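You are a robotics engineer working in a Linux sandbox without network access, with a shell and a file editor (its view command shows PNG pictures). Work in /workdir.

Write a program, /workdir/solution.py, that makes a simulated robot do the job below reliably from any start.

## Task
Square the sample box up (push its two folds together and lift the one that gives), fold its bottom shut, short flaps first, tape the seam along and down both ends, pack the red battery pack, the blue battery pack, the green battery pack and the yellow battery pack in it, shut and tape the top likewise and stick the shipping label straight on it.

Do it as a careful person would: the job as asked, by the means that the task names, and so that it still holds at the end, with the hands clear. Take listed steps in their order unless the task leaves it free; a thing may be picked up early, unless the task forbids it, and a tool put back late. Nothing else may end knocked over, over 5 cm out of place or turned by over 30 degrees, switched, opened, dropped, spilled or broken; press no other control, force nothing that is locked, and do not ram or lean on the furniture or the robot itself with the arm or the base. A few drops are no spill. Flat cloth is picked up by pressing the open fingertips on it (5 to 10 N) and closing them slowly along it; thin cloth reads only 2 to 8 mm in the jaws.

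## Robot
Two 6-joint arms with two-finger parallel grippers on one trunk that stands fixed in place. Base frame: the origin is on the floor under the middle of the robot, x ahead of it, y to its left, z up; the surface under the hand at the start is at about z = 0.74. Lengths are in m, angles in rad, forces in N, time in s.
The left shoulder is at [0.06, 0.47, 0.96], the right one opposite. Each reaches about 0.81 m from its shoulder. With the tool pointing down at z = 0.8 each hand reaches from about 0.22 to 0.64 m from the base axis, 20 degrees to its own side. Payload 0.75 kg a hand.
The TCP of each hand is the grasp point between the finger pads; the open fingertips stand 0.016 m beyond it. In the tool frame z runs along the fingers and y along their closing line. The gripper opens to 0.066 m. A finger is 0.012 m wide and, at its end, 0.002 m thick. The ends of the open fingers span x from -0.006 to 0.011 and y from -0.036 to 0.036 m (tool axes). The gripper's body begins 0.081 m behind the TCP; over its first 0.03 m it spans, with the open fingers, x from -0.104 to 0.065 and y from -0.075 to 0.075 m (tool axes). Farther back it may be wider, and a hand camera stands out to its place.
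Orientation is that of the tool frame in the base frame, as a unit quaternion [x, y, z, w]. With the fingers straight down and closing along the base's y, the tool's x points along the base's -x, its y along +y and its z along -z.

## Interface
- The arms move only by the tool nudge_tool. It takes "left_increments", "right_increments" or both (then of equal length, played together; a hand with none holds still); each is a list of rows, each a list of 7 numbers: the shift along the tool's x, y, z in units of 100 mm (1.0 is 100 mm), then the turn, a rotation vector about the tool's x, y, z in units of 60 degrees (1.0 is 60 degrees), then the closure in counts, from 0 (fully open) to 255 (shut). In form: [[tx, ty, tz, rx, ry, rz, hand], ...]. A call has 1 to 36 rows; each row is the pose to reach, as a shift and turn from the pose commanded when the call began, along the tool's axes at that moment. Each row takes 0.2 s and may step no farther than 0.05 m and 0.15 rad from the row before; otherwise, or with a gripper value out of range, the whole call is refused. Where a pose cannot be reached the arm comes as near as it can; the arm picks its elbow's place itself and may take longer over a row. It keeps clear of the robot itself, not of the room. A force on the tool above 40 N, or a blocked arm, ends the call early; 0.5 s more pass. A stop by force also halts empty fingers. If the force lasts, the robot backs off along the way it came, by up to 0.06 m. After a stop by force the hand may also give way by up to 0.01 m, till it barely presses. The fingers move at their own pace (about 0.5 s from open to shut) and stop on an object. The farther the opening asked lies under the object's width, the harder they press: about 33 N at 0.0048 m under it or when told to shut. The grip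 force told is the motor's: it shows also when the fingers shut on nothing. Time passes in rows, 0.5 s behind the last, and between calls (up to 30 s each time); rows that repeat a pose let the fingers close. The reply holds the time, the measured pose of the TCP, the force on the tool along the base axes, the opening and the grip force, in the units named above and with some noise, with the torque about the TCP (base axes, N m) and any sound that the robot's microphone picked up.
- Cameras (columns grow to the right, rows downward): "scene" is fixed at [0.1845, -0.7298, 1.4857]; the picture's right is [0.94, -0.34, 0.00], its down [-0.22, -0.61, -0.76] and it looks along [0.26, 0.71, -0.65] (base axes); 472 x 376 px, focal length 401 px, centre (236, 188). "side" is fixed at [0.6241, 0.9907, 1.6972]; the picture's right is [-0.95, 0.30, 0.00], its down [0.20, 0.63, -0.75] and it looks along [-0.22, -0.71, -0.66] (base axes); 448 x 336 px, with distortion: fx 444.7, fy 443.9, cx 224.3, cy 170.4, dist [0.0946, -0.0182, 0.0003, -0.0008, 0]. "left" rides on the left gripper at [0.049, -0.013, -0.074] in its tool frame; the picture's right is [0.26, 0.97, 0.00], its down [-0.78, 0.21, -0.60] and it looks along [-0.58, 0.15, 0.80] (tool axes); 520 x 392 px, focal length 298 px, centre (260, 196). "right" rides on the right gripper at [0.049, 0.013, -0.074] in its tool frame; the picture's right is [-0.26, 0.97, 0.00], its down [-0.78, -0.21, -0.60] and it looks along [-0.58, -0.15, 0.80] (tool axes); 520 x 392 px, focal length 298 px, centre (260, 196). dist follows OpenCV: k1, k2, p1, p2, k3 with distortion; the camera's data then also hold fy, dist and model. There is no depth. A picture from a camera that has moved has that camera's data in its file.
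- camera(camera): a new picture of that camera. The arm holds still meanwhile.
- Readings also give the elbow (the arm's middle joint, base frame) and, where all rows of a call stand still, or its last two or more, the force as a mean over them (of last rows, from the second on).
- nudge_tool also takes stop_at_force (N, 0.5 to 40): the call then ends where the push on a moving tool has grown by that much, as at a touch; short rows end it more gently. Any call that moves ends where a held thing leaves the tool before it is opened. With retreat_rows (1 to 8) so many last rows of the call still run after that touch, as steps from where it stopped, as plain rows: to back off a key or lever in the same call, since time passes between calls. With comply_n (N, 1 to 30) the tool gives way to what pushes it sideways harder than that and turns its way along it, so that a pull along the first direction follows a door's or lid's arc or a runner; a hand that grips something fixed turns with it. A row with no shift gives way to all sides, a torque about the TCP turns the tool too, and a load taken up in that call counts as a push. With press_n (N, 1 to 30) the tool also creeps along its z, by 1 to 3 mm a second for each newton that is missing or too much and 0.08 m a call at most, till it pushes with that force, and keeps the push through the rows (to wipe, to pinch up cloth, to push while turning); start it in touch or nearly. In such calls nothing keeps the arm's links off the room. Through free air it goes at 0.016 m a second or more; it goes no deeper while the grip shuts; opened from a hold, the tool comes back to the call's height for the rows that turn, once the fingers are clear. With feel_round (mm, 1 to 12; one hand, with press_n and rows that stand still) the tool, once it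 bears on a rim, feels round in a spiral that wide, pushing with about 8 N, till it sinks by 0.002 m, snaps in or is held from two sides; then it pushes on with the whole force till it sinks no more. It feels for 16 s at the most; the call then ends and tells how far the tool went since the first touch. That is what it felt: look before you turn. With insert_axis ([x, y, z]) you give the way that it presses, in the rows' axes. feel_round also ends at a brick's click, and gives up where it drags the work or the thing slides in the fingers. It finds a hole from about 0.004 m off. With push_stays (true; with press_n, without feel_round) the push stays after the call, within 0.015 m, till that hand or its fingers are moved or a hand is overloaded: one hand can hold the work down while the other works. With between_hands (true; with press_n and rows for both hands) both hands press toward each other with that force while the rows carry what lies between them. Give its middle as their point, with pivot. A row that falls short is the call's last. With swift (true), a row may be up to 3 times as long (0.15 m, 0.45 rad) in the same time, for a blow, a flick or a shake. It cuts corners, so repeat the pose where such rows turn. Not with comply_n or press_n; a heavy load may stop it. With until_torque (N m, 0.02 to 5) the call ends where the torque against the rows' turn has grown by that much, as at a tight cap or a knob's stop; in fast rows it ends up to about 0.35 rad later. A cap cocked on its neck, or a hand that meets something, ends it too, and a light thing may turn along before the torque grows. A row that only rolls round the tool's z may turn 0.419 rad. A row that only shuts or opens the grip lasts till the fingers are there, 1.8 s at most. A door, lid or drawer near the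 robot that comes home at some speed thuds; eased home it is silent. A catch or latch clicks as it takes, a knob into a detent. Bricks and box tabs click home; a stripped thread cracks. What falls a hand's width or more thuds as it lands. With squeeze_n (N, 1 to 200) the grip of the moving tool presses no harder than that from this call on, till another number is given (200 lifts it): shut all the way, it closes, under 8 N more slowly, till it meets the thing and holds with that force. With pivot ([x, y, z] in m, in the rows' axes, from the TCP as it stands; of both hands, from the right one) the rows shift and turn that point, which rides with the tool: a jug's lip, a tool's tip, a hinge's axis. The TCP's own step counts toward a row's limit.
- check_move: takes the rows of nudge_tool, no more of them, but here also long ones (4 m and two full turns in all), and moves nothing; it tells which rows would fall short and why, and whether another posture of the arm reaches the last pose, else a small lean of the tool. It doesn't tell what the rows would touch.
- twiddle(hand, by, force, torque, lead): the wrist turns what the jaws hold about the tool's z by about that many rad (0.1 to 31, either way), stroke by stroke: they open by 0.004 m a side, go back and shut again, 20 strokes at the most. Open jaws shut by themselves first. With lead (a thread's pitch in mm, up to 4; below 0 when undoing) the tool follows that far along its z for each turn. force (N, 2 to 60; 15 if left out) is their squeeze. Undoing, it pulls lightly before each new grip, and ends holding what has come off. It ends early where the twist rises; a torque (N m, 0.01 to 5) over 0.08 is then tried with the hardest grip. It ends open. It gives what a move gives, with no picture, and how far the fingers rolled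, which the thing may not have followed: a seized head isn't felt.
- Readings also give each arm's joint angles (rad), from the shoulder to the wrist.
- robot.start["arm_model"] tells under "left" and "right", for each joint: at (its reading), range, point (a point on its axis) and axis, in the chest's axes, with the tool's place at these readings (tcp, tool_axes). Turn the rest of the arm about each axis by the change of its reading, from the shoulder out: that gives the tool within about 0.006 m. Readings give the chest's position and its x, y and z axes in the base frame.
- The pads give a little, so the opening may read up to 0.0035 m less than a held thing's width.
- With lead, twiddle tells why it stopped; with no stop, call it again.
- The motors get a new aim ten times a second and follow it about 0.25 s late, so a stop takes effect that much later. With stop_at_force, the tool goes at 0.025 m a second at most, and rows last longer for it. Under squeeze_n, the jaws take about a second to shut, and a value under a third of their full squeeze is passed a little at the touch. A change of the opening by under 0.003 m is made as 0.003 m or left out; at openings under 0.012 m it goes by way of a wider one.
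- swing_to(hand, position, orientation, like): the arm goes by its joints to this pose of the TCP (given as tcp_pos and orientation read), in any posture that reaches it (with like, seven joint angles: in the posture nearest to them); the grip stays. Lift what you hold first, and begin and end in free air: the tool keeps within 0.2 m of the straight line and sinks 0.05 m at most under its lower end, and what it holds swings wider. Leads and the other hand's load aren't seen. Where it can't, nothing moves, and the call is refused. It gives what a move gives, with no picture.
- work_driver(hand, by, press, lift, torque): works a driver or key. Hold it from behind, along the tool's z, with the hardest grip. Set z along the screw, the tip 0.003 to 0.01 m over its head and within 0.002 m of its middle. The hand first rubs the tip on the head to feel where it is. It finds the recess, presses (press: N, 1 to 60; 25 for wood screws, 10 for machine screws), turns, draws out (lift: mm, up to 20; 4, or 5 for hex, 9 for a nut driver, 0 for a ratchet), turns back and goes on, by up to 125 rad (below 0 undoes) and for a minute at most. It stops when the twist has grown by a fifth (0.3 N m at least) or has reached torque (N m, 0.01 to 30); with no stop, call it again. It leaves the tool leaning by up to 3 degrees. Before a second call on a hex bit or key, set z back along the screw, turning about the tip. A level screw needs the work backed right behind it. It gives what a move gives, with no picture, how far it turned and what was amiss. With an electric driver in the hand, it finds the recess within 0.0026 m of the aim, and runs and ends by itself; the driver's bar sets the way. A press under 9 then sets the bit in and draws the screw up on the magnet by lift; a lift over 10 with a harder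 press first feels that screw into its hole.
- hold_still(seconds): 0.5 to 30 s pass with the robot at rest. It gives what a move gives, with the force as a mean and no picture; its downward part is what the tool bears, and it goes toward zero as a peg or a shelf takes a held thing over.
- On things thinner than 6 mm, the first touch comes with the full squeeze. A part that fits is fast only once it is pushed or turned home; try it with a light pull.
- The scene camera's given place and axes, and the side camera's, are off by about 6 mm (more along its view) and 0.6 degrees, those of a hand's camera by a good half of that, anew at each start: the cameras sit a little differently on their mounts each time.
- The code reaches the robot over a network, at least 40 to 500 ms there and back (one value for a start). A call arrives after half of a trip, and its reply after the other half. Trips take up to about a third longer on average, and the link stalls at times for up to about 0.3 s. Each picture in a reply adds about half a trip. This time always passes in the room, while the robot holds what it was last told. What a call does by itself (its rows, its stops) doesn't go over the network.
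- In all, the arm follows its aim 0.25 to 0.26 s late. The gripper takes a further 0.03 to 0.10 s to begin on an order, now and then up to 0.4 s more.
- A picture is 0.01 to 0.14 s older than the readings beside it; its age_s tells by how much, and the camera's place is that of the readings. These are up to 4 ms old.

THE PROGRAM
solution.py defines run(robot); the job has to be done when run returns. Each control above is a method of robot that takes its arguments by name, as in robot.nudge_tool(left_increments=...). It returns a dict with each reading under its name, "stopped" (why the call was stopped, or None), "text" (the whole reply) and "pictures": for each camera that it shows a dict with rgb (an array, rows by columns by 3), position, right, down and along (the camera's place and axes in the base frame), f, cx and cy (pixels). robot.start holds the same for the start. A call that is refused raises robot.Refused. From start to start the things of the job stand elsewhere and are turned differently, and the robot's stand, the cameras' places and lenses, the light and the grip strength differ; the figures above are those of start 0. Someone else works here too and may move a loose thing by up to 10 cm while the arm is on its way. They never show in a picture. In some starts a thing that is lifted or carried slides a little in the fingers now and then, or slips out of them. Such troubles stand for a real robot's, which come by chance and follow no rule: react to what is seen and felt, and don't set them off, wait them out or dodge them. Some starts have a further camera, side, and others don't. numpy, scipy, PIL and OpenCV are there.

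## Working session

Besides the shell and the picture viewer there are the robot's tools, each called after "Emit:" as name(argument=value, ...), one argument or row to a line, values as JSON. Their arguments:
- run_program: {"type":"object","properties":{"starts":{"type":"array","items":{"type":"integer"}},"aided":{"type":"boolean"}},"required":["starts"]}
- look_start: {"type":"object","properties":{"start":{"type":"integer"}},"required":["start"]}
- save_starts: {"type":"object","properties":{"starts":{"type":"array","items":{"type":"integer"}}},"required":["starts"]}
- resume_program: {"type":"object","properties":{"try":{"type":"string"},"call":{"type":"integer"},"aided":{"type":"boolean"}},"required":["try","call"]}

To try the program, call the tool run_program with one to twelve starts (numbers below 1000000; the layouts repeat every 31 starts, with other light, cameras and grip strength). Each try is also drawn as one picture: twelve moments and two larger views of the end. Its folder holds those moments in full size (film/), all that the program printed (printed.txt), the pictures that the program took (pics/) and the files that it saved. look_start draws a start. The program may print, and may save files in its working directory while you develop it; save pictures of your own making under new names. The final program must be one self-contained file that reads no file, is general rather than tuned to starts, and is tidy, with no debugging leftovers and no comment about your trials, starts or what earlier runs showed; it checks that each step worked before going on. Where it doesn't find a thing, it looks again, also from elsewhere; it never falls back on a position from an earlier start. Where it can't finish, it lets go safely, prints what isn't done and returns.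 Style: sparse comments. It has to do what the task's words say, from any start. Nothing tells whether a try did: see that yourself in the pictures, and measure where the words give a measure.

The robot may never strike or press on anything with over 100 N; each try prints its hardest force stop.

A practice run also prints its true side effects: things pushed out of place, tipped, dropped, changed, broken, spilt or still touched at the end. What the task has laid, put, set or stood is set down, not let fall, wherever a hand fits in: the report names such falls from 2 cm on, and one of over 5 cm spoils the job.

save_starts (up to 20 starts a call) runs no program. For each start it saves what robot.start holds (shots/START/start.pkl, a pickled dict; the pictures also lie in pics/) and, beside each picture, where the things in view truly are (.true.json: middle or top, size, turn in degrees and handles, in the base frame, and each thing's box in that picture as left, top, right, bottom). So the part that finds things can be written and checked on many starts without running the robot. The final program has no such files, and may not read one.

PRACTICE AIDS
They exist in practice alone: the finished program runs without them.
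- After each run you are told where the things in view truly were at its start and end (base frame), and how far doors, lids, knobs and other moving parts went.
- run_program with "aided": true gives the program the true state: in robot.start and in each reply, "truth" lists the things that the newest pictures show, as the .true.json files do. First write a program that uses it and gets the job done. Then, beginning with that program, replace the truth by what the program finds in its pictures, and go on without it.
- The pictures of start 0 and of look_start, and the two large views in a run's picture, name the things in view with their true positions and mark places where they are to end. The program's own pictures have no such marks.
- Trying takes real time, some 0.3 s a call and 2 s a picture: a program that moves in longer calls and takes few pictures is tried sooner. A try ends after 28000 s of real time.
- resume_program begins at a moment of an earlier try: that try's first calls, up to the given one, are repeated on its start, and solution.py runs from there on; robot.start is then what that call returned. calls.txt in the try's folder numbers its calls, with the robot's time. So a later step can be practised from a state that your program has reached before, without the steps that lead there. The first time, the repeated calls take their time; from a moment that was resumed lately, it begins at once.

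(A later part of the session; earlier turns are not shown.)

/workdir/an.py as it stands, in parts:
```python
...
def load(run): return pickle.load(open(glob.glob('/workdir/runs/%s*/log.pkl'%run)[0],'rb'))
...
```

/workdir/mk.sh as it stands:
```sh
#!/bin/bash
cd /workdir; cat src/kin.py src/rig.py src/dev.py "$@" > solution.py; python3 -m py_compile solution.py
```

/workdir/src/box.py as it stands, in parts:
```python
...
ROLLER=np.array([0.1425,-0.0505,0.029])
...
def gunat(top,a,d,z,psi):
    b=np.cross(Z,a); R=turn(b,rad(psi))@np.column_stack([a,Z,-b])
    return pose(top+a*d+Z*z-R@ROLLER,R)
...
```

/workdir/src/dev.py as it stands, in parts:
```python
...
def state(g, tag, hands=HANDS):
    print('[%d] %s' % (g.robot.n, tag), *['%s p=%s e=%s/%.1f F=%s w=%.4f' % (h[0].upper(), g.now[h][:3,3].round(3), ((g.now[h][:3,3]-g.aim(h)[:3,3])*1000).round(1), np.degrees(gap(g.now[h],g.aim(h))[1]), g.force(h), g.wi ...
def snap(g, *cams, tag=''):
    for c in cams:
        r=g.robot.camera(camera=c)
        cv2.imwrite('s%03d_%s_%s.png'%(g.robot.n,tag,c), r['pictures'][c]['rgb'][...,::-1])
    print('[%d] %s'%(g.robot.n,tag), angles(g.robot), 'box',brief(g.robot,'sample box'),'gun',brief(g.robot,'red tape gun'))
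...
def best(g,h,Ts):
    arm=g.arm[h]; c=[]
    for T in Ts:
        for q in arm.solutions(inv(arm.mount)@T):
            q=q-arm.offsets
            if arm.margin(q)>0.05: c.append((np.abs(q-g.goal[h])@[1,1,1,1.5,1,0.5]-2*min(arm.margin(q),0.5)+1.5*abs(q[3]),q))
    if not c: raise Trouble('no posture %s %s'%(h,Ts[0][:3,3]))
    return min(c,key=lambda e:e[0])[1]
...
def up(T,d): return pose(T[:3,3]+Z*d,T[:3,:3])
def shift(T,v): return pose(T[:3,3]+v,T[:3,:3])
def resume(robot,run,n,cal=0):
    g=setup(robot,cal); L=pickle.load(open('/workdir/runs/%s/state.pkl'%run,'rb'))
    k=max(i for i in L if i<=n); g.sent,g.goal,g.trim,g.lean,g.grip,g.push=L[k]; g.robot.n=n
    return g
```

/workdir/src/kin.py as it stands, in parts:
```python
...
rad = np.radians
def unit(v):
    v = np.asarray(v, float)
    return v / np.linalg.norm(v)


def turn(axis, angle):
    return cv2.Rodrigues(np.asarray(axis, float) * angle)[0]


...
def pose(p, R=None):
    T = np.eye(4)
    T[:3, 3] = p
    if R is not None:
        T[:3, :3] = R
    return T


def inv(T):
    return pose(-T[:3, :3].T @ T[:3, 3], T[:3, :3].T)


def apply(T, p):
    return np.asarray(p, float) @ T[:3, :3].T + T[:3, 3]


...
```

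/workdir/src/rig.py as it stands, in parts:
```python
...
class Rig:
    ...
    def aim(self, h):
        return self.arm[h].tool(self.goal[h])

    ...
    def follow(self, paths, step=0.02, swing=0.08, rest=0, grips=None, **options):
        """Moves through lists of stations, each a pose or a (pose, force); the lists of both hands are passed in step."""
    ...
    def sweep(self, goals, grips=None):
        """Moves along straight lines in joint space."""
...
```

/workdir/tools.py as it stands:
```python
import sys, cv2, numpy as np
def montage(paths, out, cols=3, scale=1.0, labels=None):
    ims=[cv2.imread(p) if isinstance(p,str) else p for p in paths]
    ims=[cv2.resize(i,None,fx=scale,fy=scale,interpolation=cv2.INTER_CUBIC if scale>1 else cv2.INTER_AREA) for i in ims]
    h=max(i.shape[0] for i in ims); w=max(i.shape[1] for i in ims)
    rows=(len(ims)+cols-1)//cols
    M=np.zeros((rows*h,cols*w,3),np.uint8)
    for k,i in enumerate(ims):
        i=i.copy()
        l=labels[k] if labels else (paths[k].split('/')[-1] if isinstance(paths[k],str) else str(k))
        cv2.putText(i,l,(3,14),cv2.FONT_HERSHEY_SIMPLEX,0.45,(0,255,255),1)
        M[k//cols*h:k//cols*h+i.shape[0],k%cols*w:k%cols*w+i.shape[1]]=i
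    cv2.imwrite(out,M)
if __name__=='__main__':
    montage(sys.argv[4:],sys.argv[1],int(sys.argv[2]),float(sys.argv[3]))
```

Emit:
resume_program(
  try="021_start0",
  call=312,
  aided=true,
)

```text
start 0: the program ran to its end; ended at 815 s after 21 calls; force stops 0; side effects: order back bottom is still touched; order gun is still touched; picture: runs/022_start0/film.png
truly, at the start (base frame, m): sample box middle [0.406, -0.097, 0.742], turned -71.0 degrees; battery pack middle [0.334, 0.134, 0.75], turned 167.0 degrees; sample box inside top [0.368, -0.11, 0.818], turned -71.0 degrees; battery pack middle [0.301, 0.311, 0.75], turned -67.0 degrees; battery pack middle [0.473, 0.112, 0.75], turned 18.0 degrees; battery pack middle [0.46, 0.237, 0.75], turned 10.0 degrees; shipping label middle [0.607, 0.198, 0.815], turned -85.0 degrees; sample box left bottom flap middle [0.319, -0.09, 0.748], turned to 0.0 degrees (shut 90.0, open 0.0); sample box front bottom flap middle [0.327, -0.124, 0.742], turned to 0.0 degrees (shut 90.0, open 0.0); sample box left wall middle [0.395, -0.064, 0.748], turned to 2.0 degrees (shut 90.0, open 0.0); sample box left top flap middle [0.47, -0.038, 0.748], turned to 0.0 degrees (shut 90.0, open 0.0); clipboard middle [0.5, 0.375, 0.746], turned -88.0 degrees; sample box back bottom flap middle [0.375, -0.266, 0.751], turned to 0.0 degrees (shut 90.0, open 0.0); sample box front top flap middle [0.485, -0.07, 0.742], turned to 0.0 degrees (shut 90.0, open 0.0); sample box back wall middle [0.454, -0.239, 0.751], turned to 178.0 degrees (shut 90.0, open 0.0); label feeder middle [0.633, 0.2, 0.777], turned -85.0 degrees
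truly, at the end (base frame, m): sample box middle [0.399, -0.124, 0.861], turned -1.0 degrees; battery pack middle [0.299, 0.316, 0.77], turned 113.0 degrees; sample box inside top [0.4, -0.047, 0.901], turned -1.0 degrees; battery pack middle [0.301, 0.311, 0.75], turned -67.0 degrees; battery pack middle [0.457, 0.247, 0.77], turned 1.0 degrees; battery pack middle [0.459, 0.238, 0.75], turned 9.0 degrees; shipping label middle [0.607, 0.198, 0.815], turned -85.0 degrees; sample box front bottom flap middle [0.4, -0.085, 0.907], turned to 90.3 degrees (shut 90.0, open 0.0); sample box back bottom flap middle [0.408, -0.008, 0.907], turned to 90.3 degrees (shut 90.0, open 0.0); red tape gun middle [0.491, -0.049, 1.065], turned 10.0 degrees; sample box left bottom flap middle [0.33, -0.047, 0.903], turned to 90.0 degrees (shut 90.0, open 0.0); sample box right bottom flap middle [0.477, -0.047, 0.903], turned to 90.0 degrees (shut 90.0, open 0.0); sample box back wall middle [0.408, 0.03, 0.861], turned to 92.6 degrees (shut 90.0, open 0.0); sample box left wall middle [0.292, -0.045, 0.861], turned to 87.4 degrees (shut 90.0, open 0.0); sample box right wall middle [0.516, -0.049, 0.861], turned to 87.4 degrees (shut 90.0, open 0.0); sample box front top flap middle [0.399, -0.124, 0.778], turned to 0.2 degrees (shut 90.0, open 0.0)
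truly, parts that move: sample box left bottom flap turns from 90 (shut) to 0 (open) degrees: 0 at the start, 0 to 90 on the way, 90 at the end; sample box front bottom flap turns from 90 (shut) to 0 (open) degrees: 0 at the start, 0 to 90.3 on the way, 90.3 at the end; sample box left wall turns from 90 (shut) to 0 (open) degrees: 2 at the start, 2 to 87.4 on the way, 87.4 at the end; sample box left top flap turns from 90 (shut) to 0 (open) degrees: 0 at the start, 0 to 0 on the way, 0 at the end; sample box back bottom flap turns from 90 (shut) to 0 (open) degrees: 0 at the start, 0 to 90.3 on the way, 90.3 at the end; sample box front top flap turns from 90 (shut) to 0 (open) degrees: 0 at the start, 0 to 0.8 on the way, 0.2 at the end; sample box back wall turns from 90 (shut) to 0 (open) degrees: 178 at the start, 92.6 to 178 on the way, 92.6 at the end; sample box right bottom flap turns from 90 (shut) to 0 (open) degrees: 90 at the start, 90 to 90 on the way, 90 at the end
[313] a bbf=90 bw=93 fbf=89 ftf=0 lbf=90 lw=87 rbf=90 rw=87 box ([0.399, -0.124, 0.861], -1.0, 90) gun ([0.454, -0.385, 0.995], 3.0, 90)
  inhand turn 1.4 shift [[-1.0, -0.0, 0.0], [-2.0, 1.0, -1.0]]
box [ 0.4035 -0.0473  0.8612] x [ 1.   -0.03 -0.  ] bottom [0. 0. 1.] res 0.0021 n=9
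[317] wall R p=[ 0.562 -0.046  1.048] e=[-0.2  0.3  0.1]/0.2 F=[-5.2 -3.1 -6.2] w=0.0218
[319] before bbf=90 btf=2 bw=93 fbf=89 ftf=0 lbf=90 rbf=90 rw=87 box ([0.399, -0.124, 0.861], -1.0, 90) gun ([0.581, -0.053, 1.017], 8.0, 91)
  inhand turn 1.0 shift [[2.0, -0.0, -2.0], [1.0, 0.0, -2.0]]
[320] press R p=[ 0.551 -0.047  1.043] e=[ 3.7 -0.9 -5.1]/0.8 F=[ 7.7  1.8 -3.5] w=0.0218
[321] press bbf=90 btf=2 bw=93 fbf=89 ftf=0 lbf=90 rbf=90 rw=87 box ([0.399, -0.124, 0.861], -1.0, 90) gun ([0.569, -0.054, 1.011], 9.0, 91)
   [322] heard: rip
[322] up R p=[ 0.55  -0.046  1.064] e=[ 3.1 -0.3  1.2]/1.0 F=[ 6.4  2.  -4.5] w=0.0218
[-0.06, -0.2, 0.05]
[323] up R p=[ 0.55  -0.046  1.077] e=[ 3.1  0.2 -1. ]/1.1 F=[ 2.7 -0.4 -6.4] w=0.0218
[0.04, -0.53, -0.08]
[324] up R p=[ 0.548 -0.044  1.089] e=[0.4 1.4 1.2]/1.7 F=[ 0.  -1.1 -5.6] w=0.0218
[0.05, -0.16, 0.0]
[326] corner bbf=90 btf=2 bw=93 fbf=89 ftf=0 lbf=90 rbf=90 rw=87 box ([0.399, -0.124, 0.861], -1.0, 90) gun ([0.564, -0.05, 1.06], 20.0, 92)
  inhand turn 1.0 shift [[5.0, -2.0, -2.0], [4.0, -3.0, -3.0]]
   []
[327] over R p=[ 0.536 -0.044  1.097] e=[ 0.6  1.9 -2.9]/1.5 F=[6.7 2.9 0. ] w=0.0218
[328] top R p=[ 0.513 -0.043  1.098] e=[ 1.3  1.4 -1.8]/1.3 F=[4.9 2.5 1. ] w=0.0218
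[-0.11, 0.11, 0.05]
[329] top R p=[ 0.493 -0.042  1.097] e=[ 1.6  1.7 -2.3]/1.4 F=[ 4.6  2.6 -0.5] w=0.0218
[-0.1, 0.11, 0.02]
[330] top R p=[ 0.473 -0.041  1.098] e=[ 1.9  2.1 -2.2]/1.3 F=[4.7 2.7 0.4] w=0.0218
[-0.1, 0.12, 0.04]
[333] top bbf=90 bw=93 fbf=90 ftf=0 lbf=90 lw=87 rbf=90 rw=87 box ([0.399, -0.124, 0.861], -1.0, 90) gun ([0.491, -0.049, 1.065], 10.0, 91)
  inhand turn 0.6 shift [[1.0, -1.0, -2.0], [-0.0, -2.0, -2.0]]
   []
```

```bash
cd /workdir; cat > crop.py <<'E'
import sys,cv2,numpy as np,glob
# usage: crop.py out cols scale file:x0,y0,x1,y1 ...
out,cols,sc=sys.argv[1],int(sys.argv[2]),float(sys.argv[3]); ims=[]
for a in sys.argv[4:]:
    f,_,box=a.partition(':')
    for fn in sorted(glob.glob(f)):
        im=cv2.imread(fn)
        if box: x0,y0,x1,y1=map(int,box.split(',')); im=im[y0:y1,x0:x1]
        im=cv2.resize(im,None,fx=sc,fy=sc,interpolation=cv2.INTER_CUBIC); im=np.clip(255*(im/255.)**0.75,0,255).astype(np.uint8)
        cv2.putText(im,fn.split('/')[-1][:-4],(3,12),0,0.45,(0,255,255),1); ims.append(im)
H=max(i.shape[0] for i in ims); W=max(i.shape[1] for i in ims); R=-(-len(ims)//cols)
M=np.zeros((R*H,cols*W,3),np.uint8)
for k,i in enumerate(ims): M[k//cols*H:k//cols*H+i.shape[0],k%cols*W:k%cols*W+i.shape[1]]=i
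cv2.imwrite(out,M); print(M.shape)
E
R=runs/022_start0; python3 crop.py v/a.png 4 2.6 "$R/s31[89]*side.png:90,50,240,200" "$R/s321*side.png:90,50,240,200" "$R/s325*side.png:90,50,240,200" "$R/s331*side.png:90,50,240,200" "$R/s*scene.png:170,50,320,200" "$R/s333*left.png:150,100,300,250"
```

```text
(780, 1560, 3)
```

View /workdir/v/a.png

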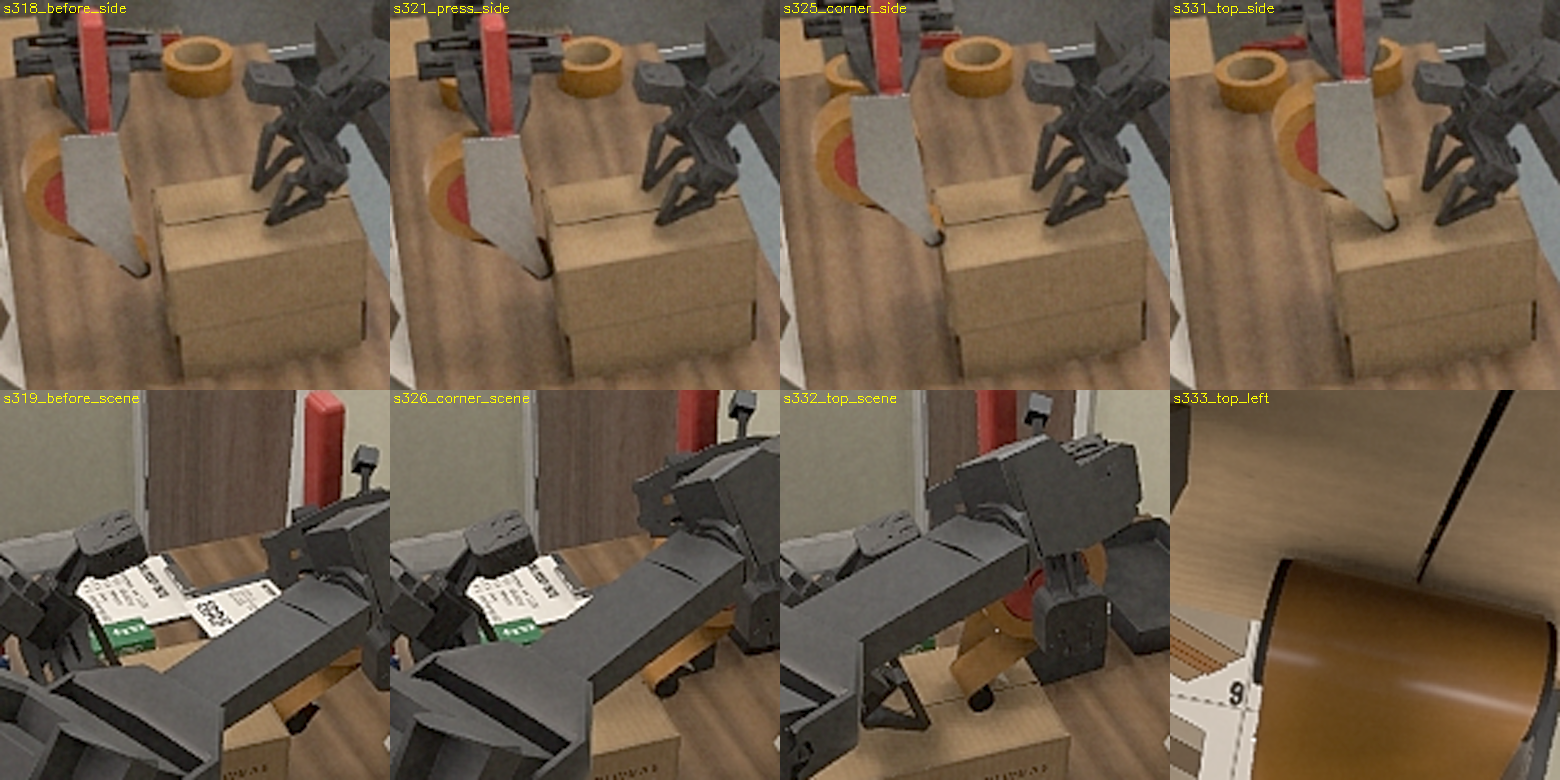

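```bash
cd /workdir; R=runs/022_start0; python3 crop.py v/a.png 3 6 "$R/s332*scene.png:220,115,305,195" "$R/s326*scene.png:230,115,315,195" "$R/s319*scene.png:230,115,315,195" "$R/s331*side.png:120,85,205,165" "$R/s325*side.png:110,85,195,165" "$R/s318*side.png:100,95,185,175"; python3 - <<'E'
exec(open('an.py').read())
L=load('022')
for e in L:
    if e['n'] in (320,322,323): print(e['reply'].keys()); break
print([t['name'] for t in L[-1]['reply']['truth']])
E
```

```text
(960, 1530, 3)
dict_keys(['stopped', 'time', 'left_tcp_pos', 'left_orientation', 'left_wrist_force', 'left_mean force', 'left_wrist_torque', 'left_width', 'left_grasp_force', 'left_joint angles', 'left_elbow', 'right_tcp_pos', 'right_orientation', 'right_wrist_force', 'right_mean force', 'right_wrist_torque', 'right_width', 'right_grasp_force', 'right_joint angles', 'right_elbow', "right joints allow a turn about the tool's z of", 'chest position', 'chest axes', 'truth', 'pictures'])
['sample box', 'battery pack', 'sample box inside', 'battery pack', 'battery pack', 'battery pack', 'shipping label', 'sample box front bottom flap', 'sample box back bottom flap', 'red tape gun', 'sample box left bottom flap', 'sample box right bottom flap', 'sample box back wall', 'sample box left wall', 'sample box right wall', 'sample box front top flap']
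```

View /workdir/v/a.png

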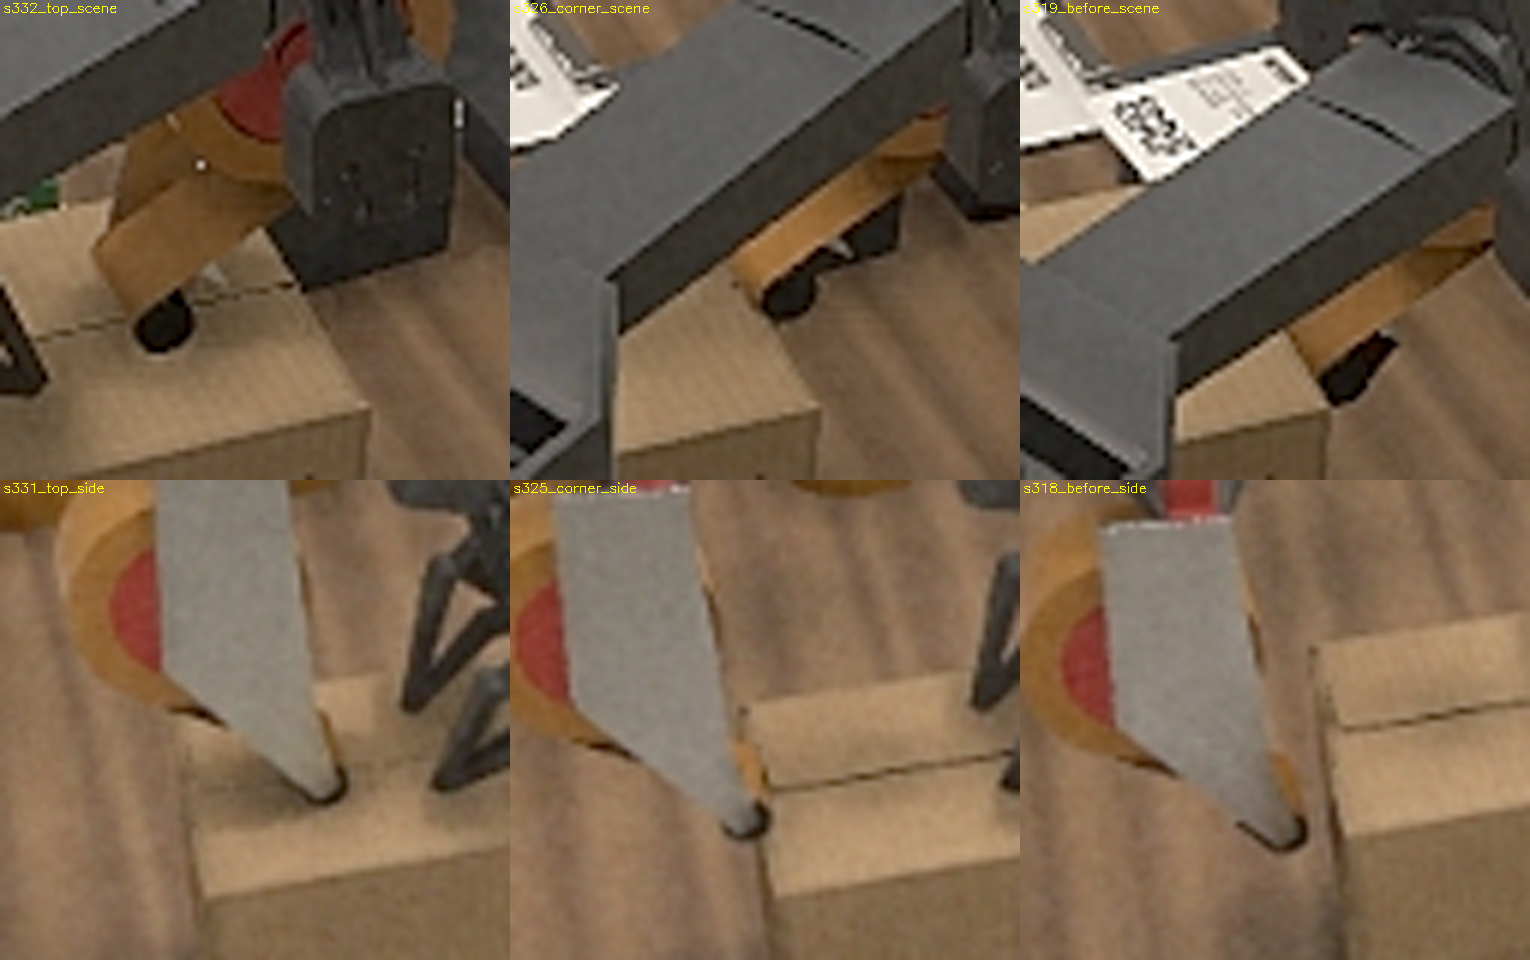

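```bash
cd /workdir; cat >> src/box.py <<'E'
def look(g,h,eye,at,tag,downs=None):
    eye=np.array(eye,float); d=unit(np.array(at)-eye); Ts=[]
    for r in (0,30,-30,60,-60,90,-90,180):
        right=turn(d,rad(r))@unit(np.cross(d,Z)); Ts.append(pose(eye,np.column_stack([right,np.cross(d,right),d]))@inv(g.arm[h].eye))
    g.sweep({h:best(g,h,Ts)},{h:0}); snap(g,h,tag=tag)
def gunsetup(g,run):
    H,top,a=pickle.load(open('/workdir/runs/%s_start0/tape.pkl'%run,'rb')); arm=g.arm['right']
    arm.centre=apply(H,[0.02,0,0.025]); arm.load=4.0; arm.point=apply(H,ROLLER); return H,top,a
E
cat > src/e18.py <<'E'
def main(robot):
    g=resume(robot,'022_start0',333); h='right'; H,top,a=gunsetup(g,'022')
    P=lambda d,z,psi: gunat(top,a,d,z,psi)@inv(H)
    g.follow({h:[P(0.06,0.05,85),P(0.1,0.14,30)]},step=0.01)
    g.follow({'left':[up(g.aim('left'),0.07),shift(g.aim('left'),[0,0.15,0.15])]})
    look(g,'left',[0.64,0.12,0.98],[0.515,-0.05,0.87],'farwall')
    p=top+a*0.1+Z*0.14
    look(g,'left',p+[0.11,0.10,0.02],p,'head')
    look(g,'left',p+[0.0,0.17,0.0],p,'head')
    snap(g,'scene',tag='head')
E
./mk.sh src/box.py src/e18.py
```

```text
(no output)
```

Emit:
resume_program(
  try="022_start0",
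  call=333,
  aided=true,
)

```text
start 0: the program ran to its end; ended at 823 s after 2 calls; force stops 0; side effects: order gun is still touched; picture: runs/023_start0/film.png
truly, at the start (base frame, m): sample box middle [0.406, -0.097, 0.742], turned -71.0 degrees; battery pack middle [0.334, 0.134, 0.75], turned 167.0 degrees; sample box inside top [0.368, -0.11, 0.818], turned -71.0 degrees; battery pack middle [0.301, 0.311, 0.75], turned -67.0 degrees; battery pack middle [0.473, 0.112, 0.75], turned 18.0 degrees; battery pack middle [0.46, 0.237, 0.75], turned 10.0 degrees; shipping label middle [0.607, 0.198, 0.815], turned -85.0 degrees; sample box left bottom flap middle [0.319, -0.09, 0.748], turned to 0.0 degrees (shut 90.0, open 0.0); sample box front bottom flap middle [0.327, -0.124, 0.742], turned to 0.0 degrees (shut 90.0, open 0.0); sample box left wall middle [0.395, -0.064, 0.748], turned to 2.0 degrees (shut 90.0, open 0.0); sample box left top flap middle [0.47, -0.038, 0.748], turned to 0.0 degrees (shut 90.0, open 0.0); clipboard middle [0.5, 0.375, 0.746], turned -88.0 degrees; sample box back bottom flap middle [0.375, -0.266, 0.751], turned to 0.0 degrees (shut 90.0, open 0.0); sample box front top flap middle [0.485, -0.07, 0.742], turned to 0.0 degrees (shut 90.0, open 0.0); sample box back wall middle [0.454, -0.239, 0.751], turned to 178.0 degrees (shut 90.0, open 0.0); label feeder middle [0.633, 0.2, 0.777], turned -85.0 degrees
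truly, at the end (base frame, m): sample box middle [0.404, -0.093, 0.861], turned -2.0 degrees; battery pack middle [0.299, 0.316, 0.77], turned 113.0 degrees; sample box inside top [0.407, -0.016, 0.901], turned -2.0 degrees; battery pack middle [0.301, 0.311, 0.75], turned -67.0 degrees; battery pack middle [0.457, 0.247, 0.77], turned 1.0 degrees; battery pack middle [0.459, 0.238, 0.75], turned 9.0 degrees; shipping label middle [0.607, 0.198, 0.815], turned -85.0 degrees; sample box back bottom flap middle [0.416, 0.03, 0.93], turned to 53.1 degrees (shut 90.0, open 0.0); red tape gun middle [0.41, -0.046, 1.173], turned 5.0 degrees; sample box front bottom flap middle [0.405, -0.062, 0.93], turned to 53.1 degrees (shut 90.0, open 0.0); sample box left bottom flap middle [0.337, -0.015, 0.904], turned to 88.8 degrees (shut 90.0, open 0.0); sample box back wall middle [0.417, 0.06, 0.861], turned to 92.6 degrees (shut 90.0, open 0.0); sample box right bottom flap middle [0.484, -0.018, 0.904], turned to 88.8 degrees (shut 90.0, open 0.0); sample box left wall middle [0.299, -0.011, 0.861], turned to 87.4 degrees (shut 90.0, open 0.0); sample box right wall middle [0.522, -0.021, 0.861], turned to 87.4 degrees (shut 90.0, open 0.0); sample box back top flap middle [0.417, 0.059, 0.778], turned to 1.7 degrees (shut 90.0, open 0.0)
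truly, parts that move: sample box left bottom flap turns from 90 (shut) to 0 (open) degrees: 0 at the start, 0 to 90 on the way, 88.8 at the end; sample box front bottom flap turns from 90 (shut) to 0 (open) degrees: 0 at the start, 0 to 90.3 on the way, 53.1 at the end; sample box left wall turns from 90 (shut) to 0 (open) degrees: 2 at the start, 2 to 87.4 on the way, 87.4 at the end; sample box left top flap turns from 90 (shut) to 0 (open) degrees: 0 at the start, 0 to 0 on the way, 0 at the end; sample box back bottom flap turns from 90 (shut) to 0 (open) degrees: 0 at the start, 0 to 90.3 on the way, 53.1 at the end; sample box front top flap turns from 90 (shut) to 0 (open) degrees: 0 at the start, 0 to 0.4 on the way, 0.2 at the end; sample box back wall turns from 90 (shut) to 0 (open) degrees: 178 at the start, 92.6 to 178 on the way, 92.6 at the end; sample box right bottom flap turns from 90 (shut) to 0 (open) degrees: 90 at the start, 88.8 to 90 on the way, 88.8 at the end
   [334] heard: snap
   [335] stopped in row 11 (left hand): the arm was blocked; the commanded pose is now the measured one
Traceback (most recent call last):
  File "solution.py", line 309, in run
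    try: main(robot)
         ~~~~^^^^^^^
  File "solution.py", line 454, in main
    g.follow({'left':[up(g.aim('left'),0.07),shift(g.aim('left'),[0,0.15,0.15])]})
    ~~~~~~~~^^^^^^^^^^^^^^^^^^^^^^^^^^^^^^^^^^^^^^^^^^^^^^^^^^^^^^^^^^^^^^^^^^^^^^
  File "solution.py", line 238, in follow
    return self.play({h: self.track(h, P + P[-1:] * rest) for h, P in poses.items()}, grips,
           ~~~~~~~~~^^^^^^^^^^^^^^^^^^^^^^^^^^^^^^^^^^^^^^^^^^^^^^^^^^^^^^^^^^^^^^^^^^^^^^^^
  File "solution.py", line 211, in play
    raise Stopped(self.last['stopped'])
<run_path>.Stopped: stopped in row 11 (left hand): the arm was blocked; the commanded pose is now the measured one
```

```bash
cd /workdir; R=runs/023_start0; python3 crop.py v/a.png 2 1.4 "$R/s*.png"
```

```text
Traceback (most recent call last):
  File "/workdir/crop.py", line 11, in <module>
    H=max(i.shape[0] for i in ims); W=max(i.shape[1] for i in ims); R=-(-len(ims)//cols)
ValueError: max() iterable argument is empty
```

View /workdir/v/a.png

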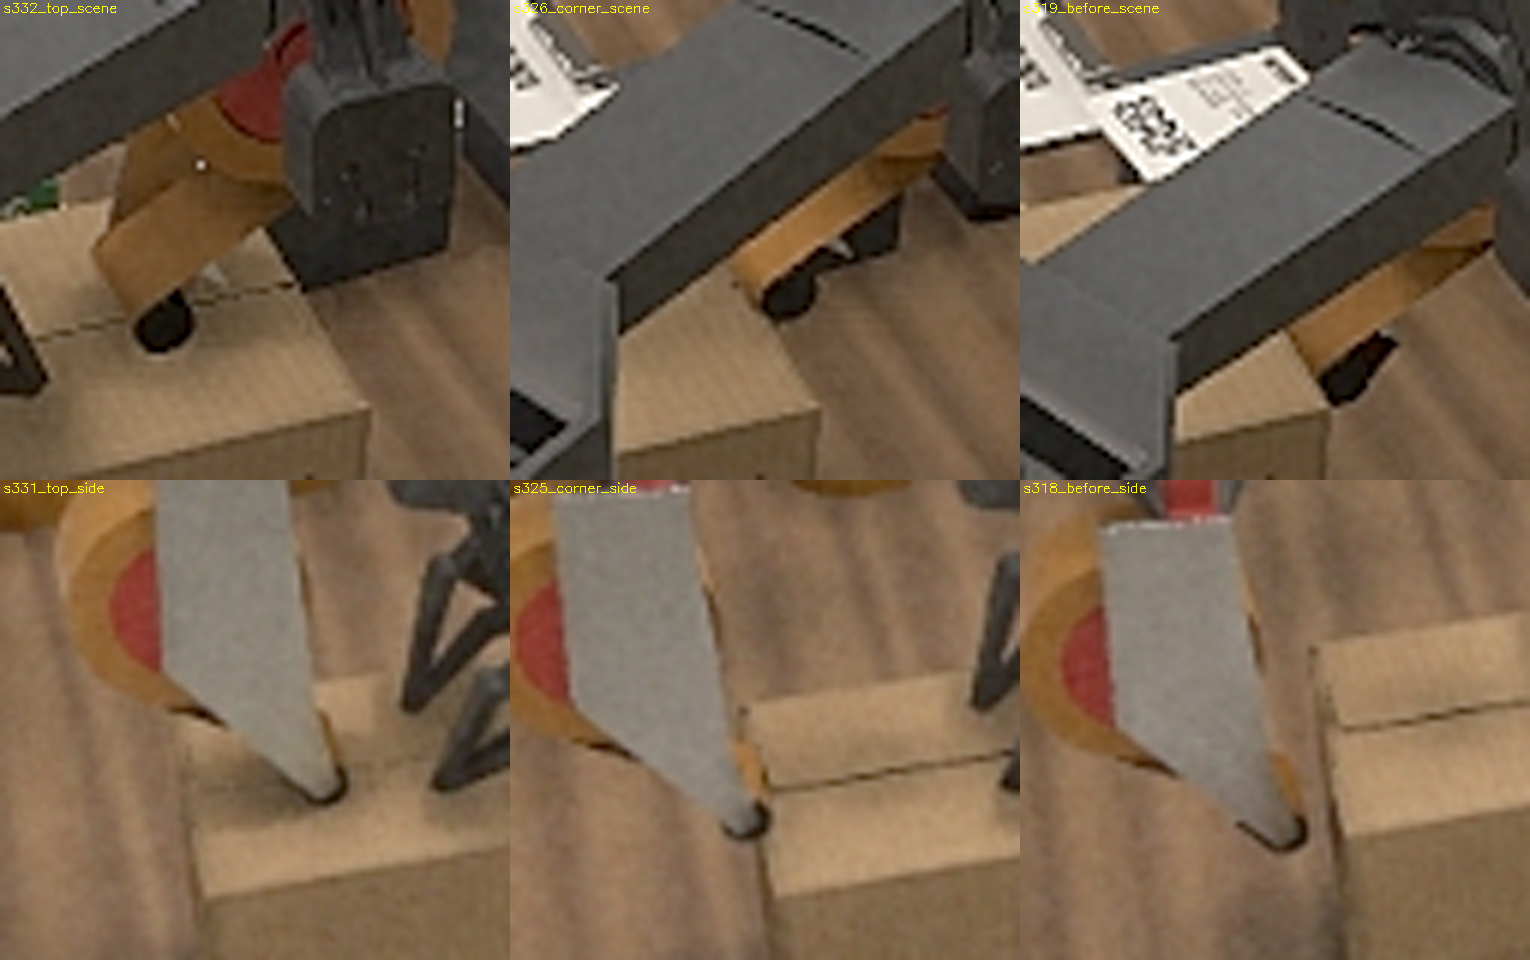

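```bash
cd /workdir; ls runs/023_start0/film; python3 -c "
import cv2
for f in ['runs/023_start0/film.png']: print(cv2.imread(f).shape)
import glob
for f in sorted(glob.glob('runs/023_start0/film/*'))[-3:]: print(f,cv2.imread(f).shape)"
```

```text
00_782s.png
01_782s.png
02_782s.png
03_782s.png
04_782s.png
05_782s.png
06_823s.png
07_823s.png
08_823s.png
09_823s.png
10_823s.png
11_823s.png
(1000, 1280, 3)
runs/023_start0/film/09_823s.png (400, 640, 3)
runs/023_start0/film/10_823s.png (400, 640, 3)
runs/023_start0/film/11_823s.png (400, 640, 3)
```

View /workdir/runs/023_start0/film.png

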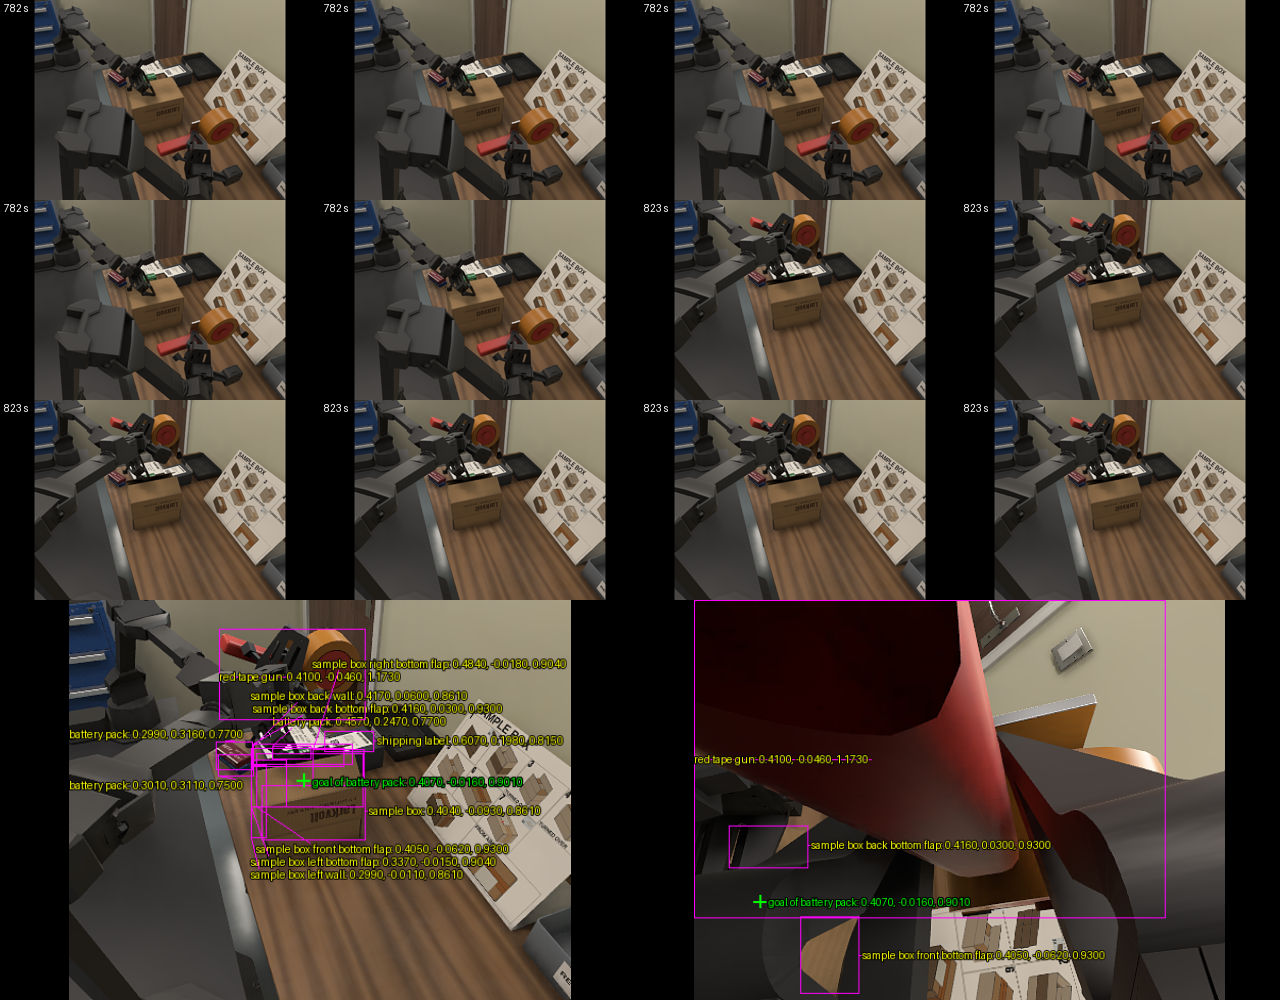

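```bash
cd /workdir; cat > src/e18.py <<'E'
def main(robot):
    g=resume(robot,'022_start0',333); h='right'; H,top,a=gunsetup(g,'022')
    P=lambda d,z,psi: gunat(top,a,d,z,psi)@inv(H)
    g.follow({h:[P(0.05,0.03,85)]},step=0.005); state(g,'lift',[h]); snap(g,'side','scene','left',tag='lift')
    g.follow({h:[P(0.05,0.07,85)]},step=0.005); state(g,'lift',[h]); snap(g,'side','scene','left',tag='lift2')
    g.follow({'left':[shift(g.aim('left'),[-0.03,0,0.07]),shift(g.aim('left'),[-0.05,0.2,0.15])]}); snap(g,'side','scene',tag='free')
    p=top+a*0.07+Z*0.05
    look(g,'left',p+[0.0,0.2,0.03],p,'head')
    look(g,'left',[0.64,0.14,0.98],[0.515,-0.05,0.91],'farwall')
E
./mk.sh src/box.py src/e18.py
```

```text
(no output)
```

Emit:
resume_program(
  try="022_start0",
  call=333,
  aided=true,
)

```text
start 0: the program ran to its end; ended at 842 s after 15 calls; force stops 0; side effects: order gun is still touched; picture: runs/024_start0/film.png
truly, at the start (base frame, m): sample box middle [0.406, -0.097, 0.742], turned -71.0 degrees; battery pack middle [0.334, 0.134, 0.75], turned 167.0 degrees; sample box inside top [0.368, -0.11, 0.818], turned -71.0 degrees; battery pack middle [0.301, 0.311, 0.75], turned -67.0 degrees; battery pack middle [0.473, 0.112, 0.75], turned 18.0 degrees; battery pack middle [0.46, 0.237, 0.75], turned 10.0 degrees; shipping label middle [0.607, 0.198, 0.815], turned -85.0 degrees; sample box left bottom flap middle [0.319, -0.09, 0.748], turned to 0.0 degrees (shut 90.0, open 0.0); sample box front bottom flap middle [0.327, -0.124, 0.742], turned to 0.0 degrees (shut 90.0, open 0.0); sample box left wall middle [0.395, -0.064, 0.748], turned to 2.0 degrees (shut 90.0, open 0.0); sample box left top flap middle [0.47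, -0.038, 0.748], turned to 0.0 degrees (shut 90.0, open 0.0); clipboard middle [0.5, 0.375, 0.746], turned -88.0 degrees; sample box back bottom flap middle [0.375, -0.266, 0.751], turned to 0.0 degrees (shut 90.0, open 0.0); sample box front top flap middle [0.485, -0.07, 0.742], turned to 0.0 degrees (shut 90.0, open 0.0); sample box back wall middle [0.454, -0.239, 0.751], turned to 178.0 degrees (shut 90.0, open 0.0); label feeder middle [0.633, 0.2, 0.777], turned -85.0 degrees
truly, at the end (base frame, m): sample box middle [0.393, -0.119, 0.861], turned 0.0 degrees; battery pack middle [0.299, 0.316, 0.77], turned 113.0 degrees; battery pack middle [0.301, 0.311, 0.75], turned -67.0 degrees; battery pack middle [0.457, 0.247, 0.77], turned 1.0 degrees; battery pack middle [0.459, 0.238, 0.75], turned 9.0 degrees; shipping label middle [0.607, 0.198, 0.815], turned -85.0 degrees; red tape gun middle [0.494, -0.051, 1.13], turned 12.0 degrees; sample box right wall middle [0.508, -0.042, 0.861], turned to 87.4 degrees (shut 90.0, open 0.0); sample box right bottom flap middle [0.47, -0.041, 0.904], turned to 88.8 degrees (shut 90.0, open 0.0); sample box back bottom flap middle [0.399, 0.004, 0.93], turned to 53.3 degrees (shut 90.0, open 0.0); sample box back wall middle [0.399, 0.034, 0.861], turned to 92.6 degrees (shut 90.0, open 0.0); label feeder middle [0.633, 0.2, 0.777], turned -85.0 degrees; sample box right top flap middle [0.508, -0.042, 0.782], turned to -0.0 degrees (shut 90.0, open 0.0); sample box front bottom flap middle [0.393, -0.089, 0.93], turned to 53.3 degrees (shut 90.0, open 0.0); sample box back top flap middle [0.399, 0.033, 0.778], turned to 1.4 degrees (shut 90.0, open 0.0); sample box left bottom flap middle [0.322, -0.044, 0.904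], turned to 88.8 degrees (shut 90.0, open 0.0)
truly, parts that move: sample box left bottom flap turns from 90 (shut) to 0 (open) degrees: 0 at the start, 0 to 90 on the way, 88.8 at the end; sample box front bottom flap turns from 90 (shut) to 0 (open) degrees: 0 at the start, 0 to 90.3 on the way, 53.3 at the end; sample box left wall turns from 90 (shut) to 0 (open) degrees: 2 at the start, 2 to 87.4 on the way, 87.4 at the end; sample box left top flap turns from 90 (shut) to 0 (open) degrees: 0 at the start, 0 to 0 on the way, 0 at the end; sample box back bottom flap turns from 90 (shut) to 0 (open) degrees: 0 at the start, 0 to 90.3 on the way, 53.3 at the end; sample box front top flap turns from 90 (shut) to 0 (open) degrees: 0 at the start, 0 to 0.2 on the way, 0.2 at the end; sample box back wall turns from 90 (shut) to 0 (open) degrees: 178 at the start, 92.6 to 178 on the way, 92.6 at the end; sample box right bottom flap turns from 90 (shut) to 0 (open) degrees: 90 at the start, 88.8 to 90 on the way, 88.8 at the end
[334] lift R p=[ 0.474 -0.041  1.115] e=[ 2.5  2.4 -3.2]/0.4 F=[ 0.2  1.1 -6.9] w=0.0218
[337] lift bbf=90 bw=93 fbf=90 ftf=0 lbf=90 lw=87 rbf=90 rw=87 box ([0.399, -0.124, 0.861], -1.0, 90) gun ([0.494, -0.049, 1.084], 8.0, 91)
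   [338] heard: snap
[338] lift R p=[ 0.474 -0.042  1.157] e=[ 2.7  1.5 -0.6]/0.3 F=[-1.9 -1.5 -6.4] w=0.0218
[341] lift2 bbf=90 bw=93 fbf=90 ftf=0 lbf=90 lw=87 rbf=90 rw=87 box ([0.399, -0.124, 0.861], -1.0, 90) gun ([0.493, -0.05, 1.126], 10.0, 91)
[344] free bbf=53 btf=1 bw=93 fbf=53 lbf=89 lw=87 rbf=89 rw=87 box ([0.393, -0.119, 0.861], 0.0, 90) gun ([0.494, -0.05, 1.128], 10.0, 91)
[346] head bbf=53 btf=1 bw=93 fbf=53 lbf=89 lw=87 rbf=89 rtf=-0 rw=87 box ([0.393, -0.119, 0.861], 0.0, 90) gun ([0.494, -0.05, 1.129], 12.0, 91)
[348] farwall bbf=53 btf=1 bw=93 fbf=53 lbf=89 rbf=89 rtf=-0 rw=87 box ([0.393, -0.119, 0.861], 0.0, 90) gun ([0.494, -0.051, 1.13], 12.0, 91)
```

```bash
cd /workdir; R=runs/024_start0; python3 crop.py v/b.png 3 1 "$R/s*_left.png" >/dev/null;  python3 crop.py v/c.png 3 4 "$R/s*_scene.png:200,90,330,190" >/dev/null; python3 -c "
import cv2,numpy as np
a=cv2.imread('v/b.png');b=cv2.imread('v/c.png');cv2.imwrite('v/a.png',np.vstack([a,b]))"
```

```text
(no output)
```

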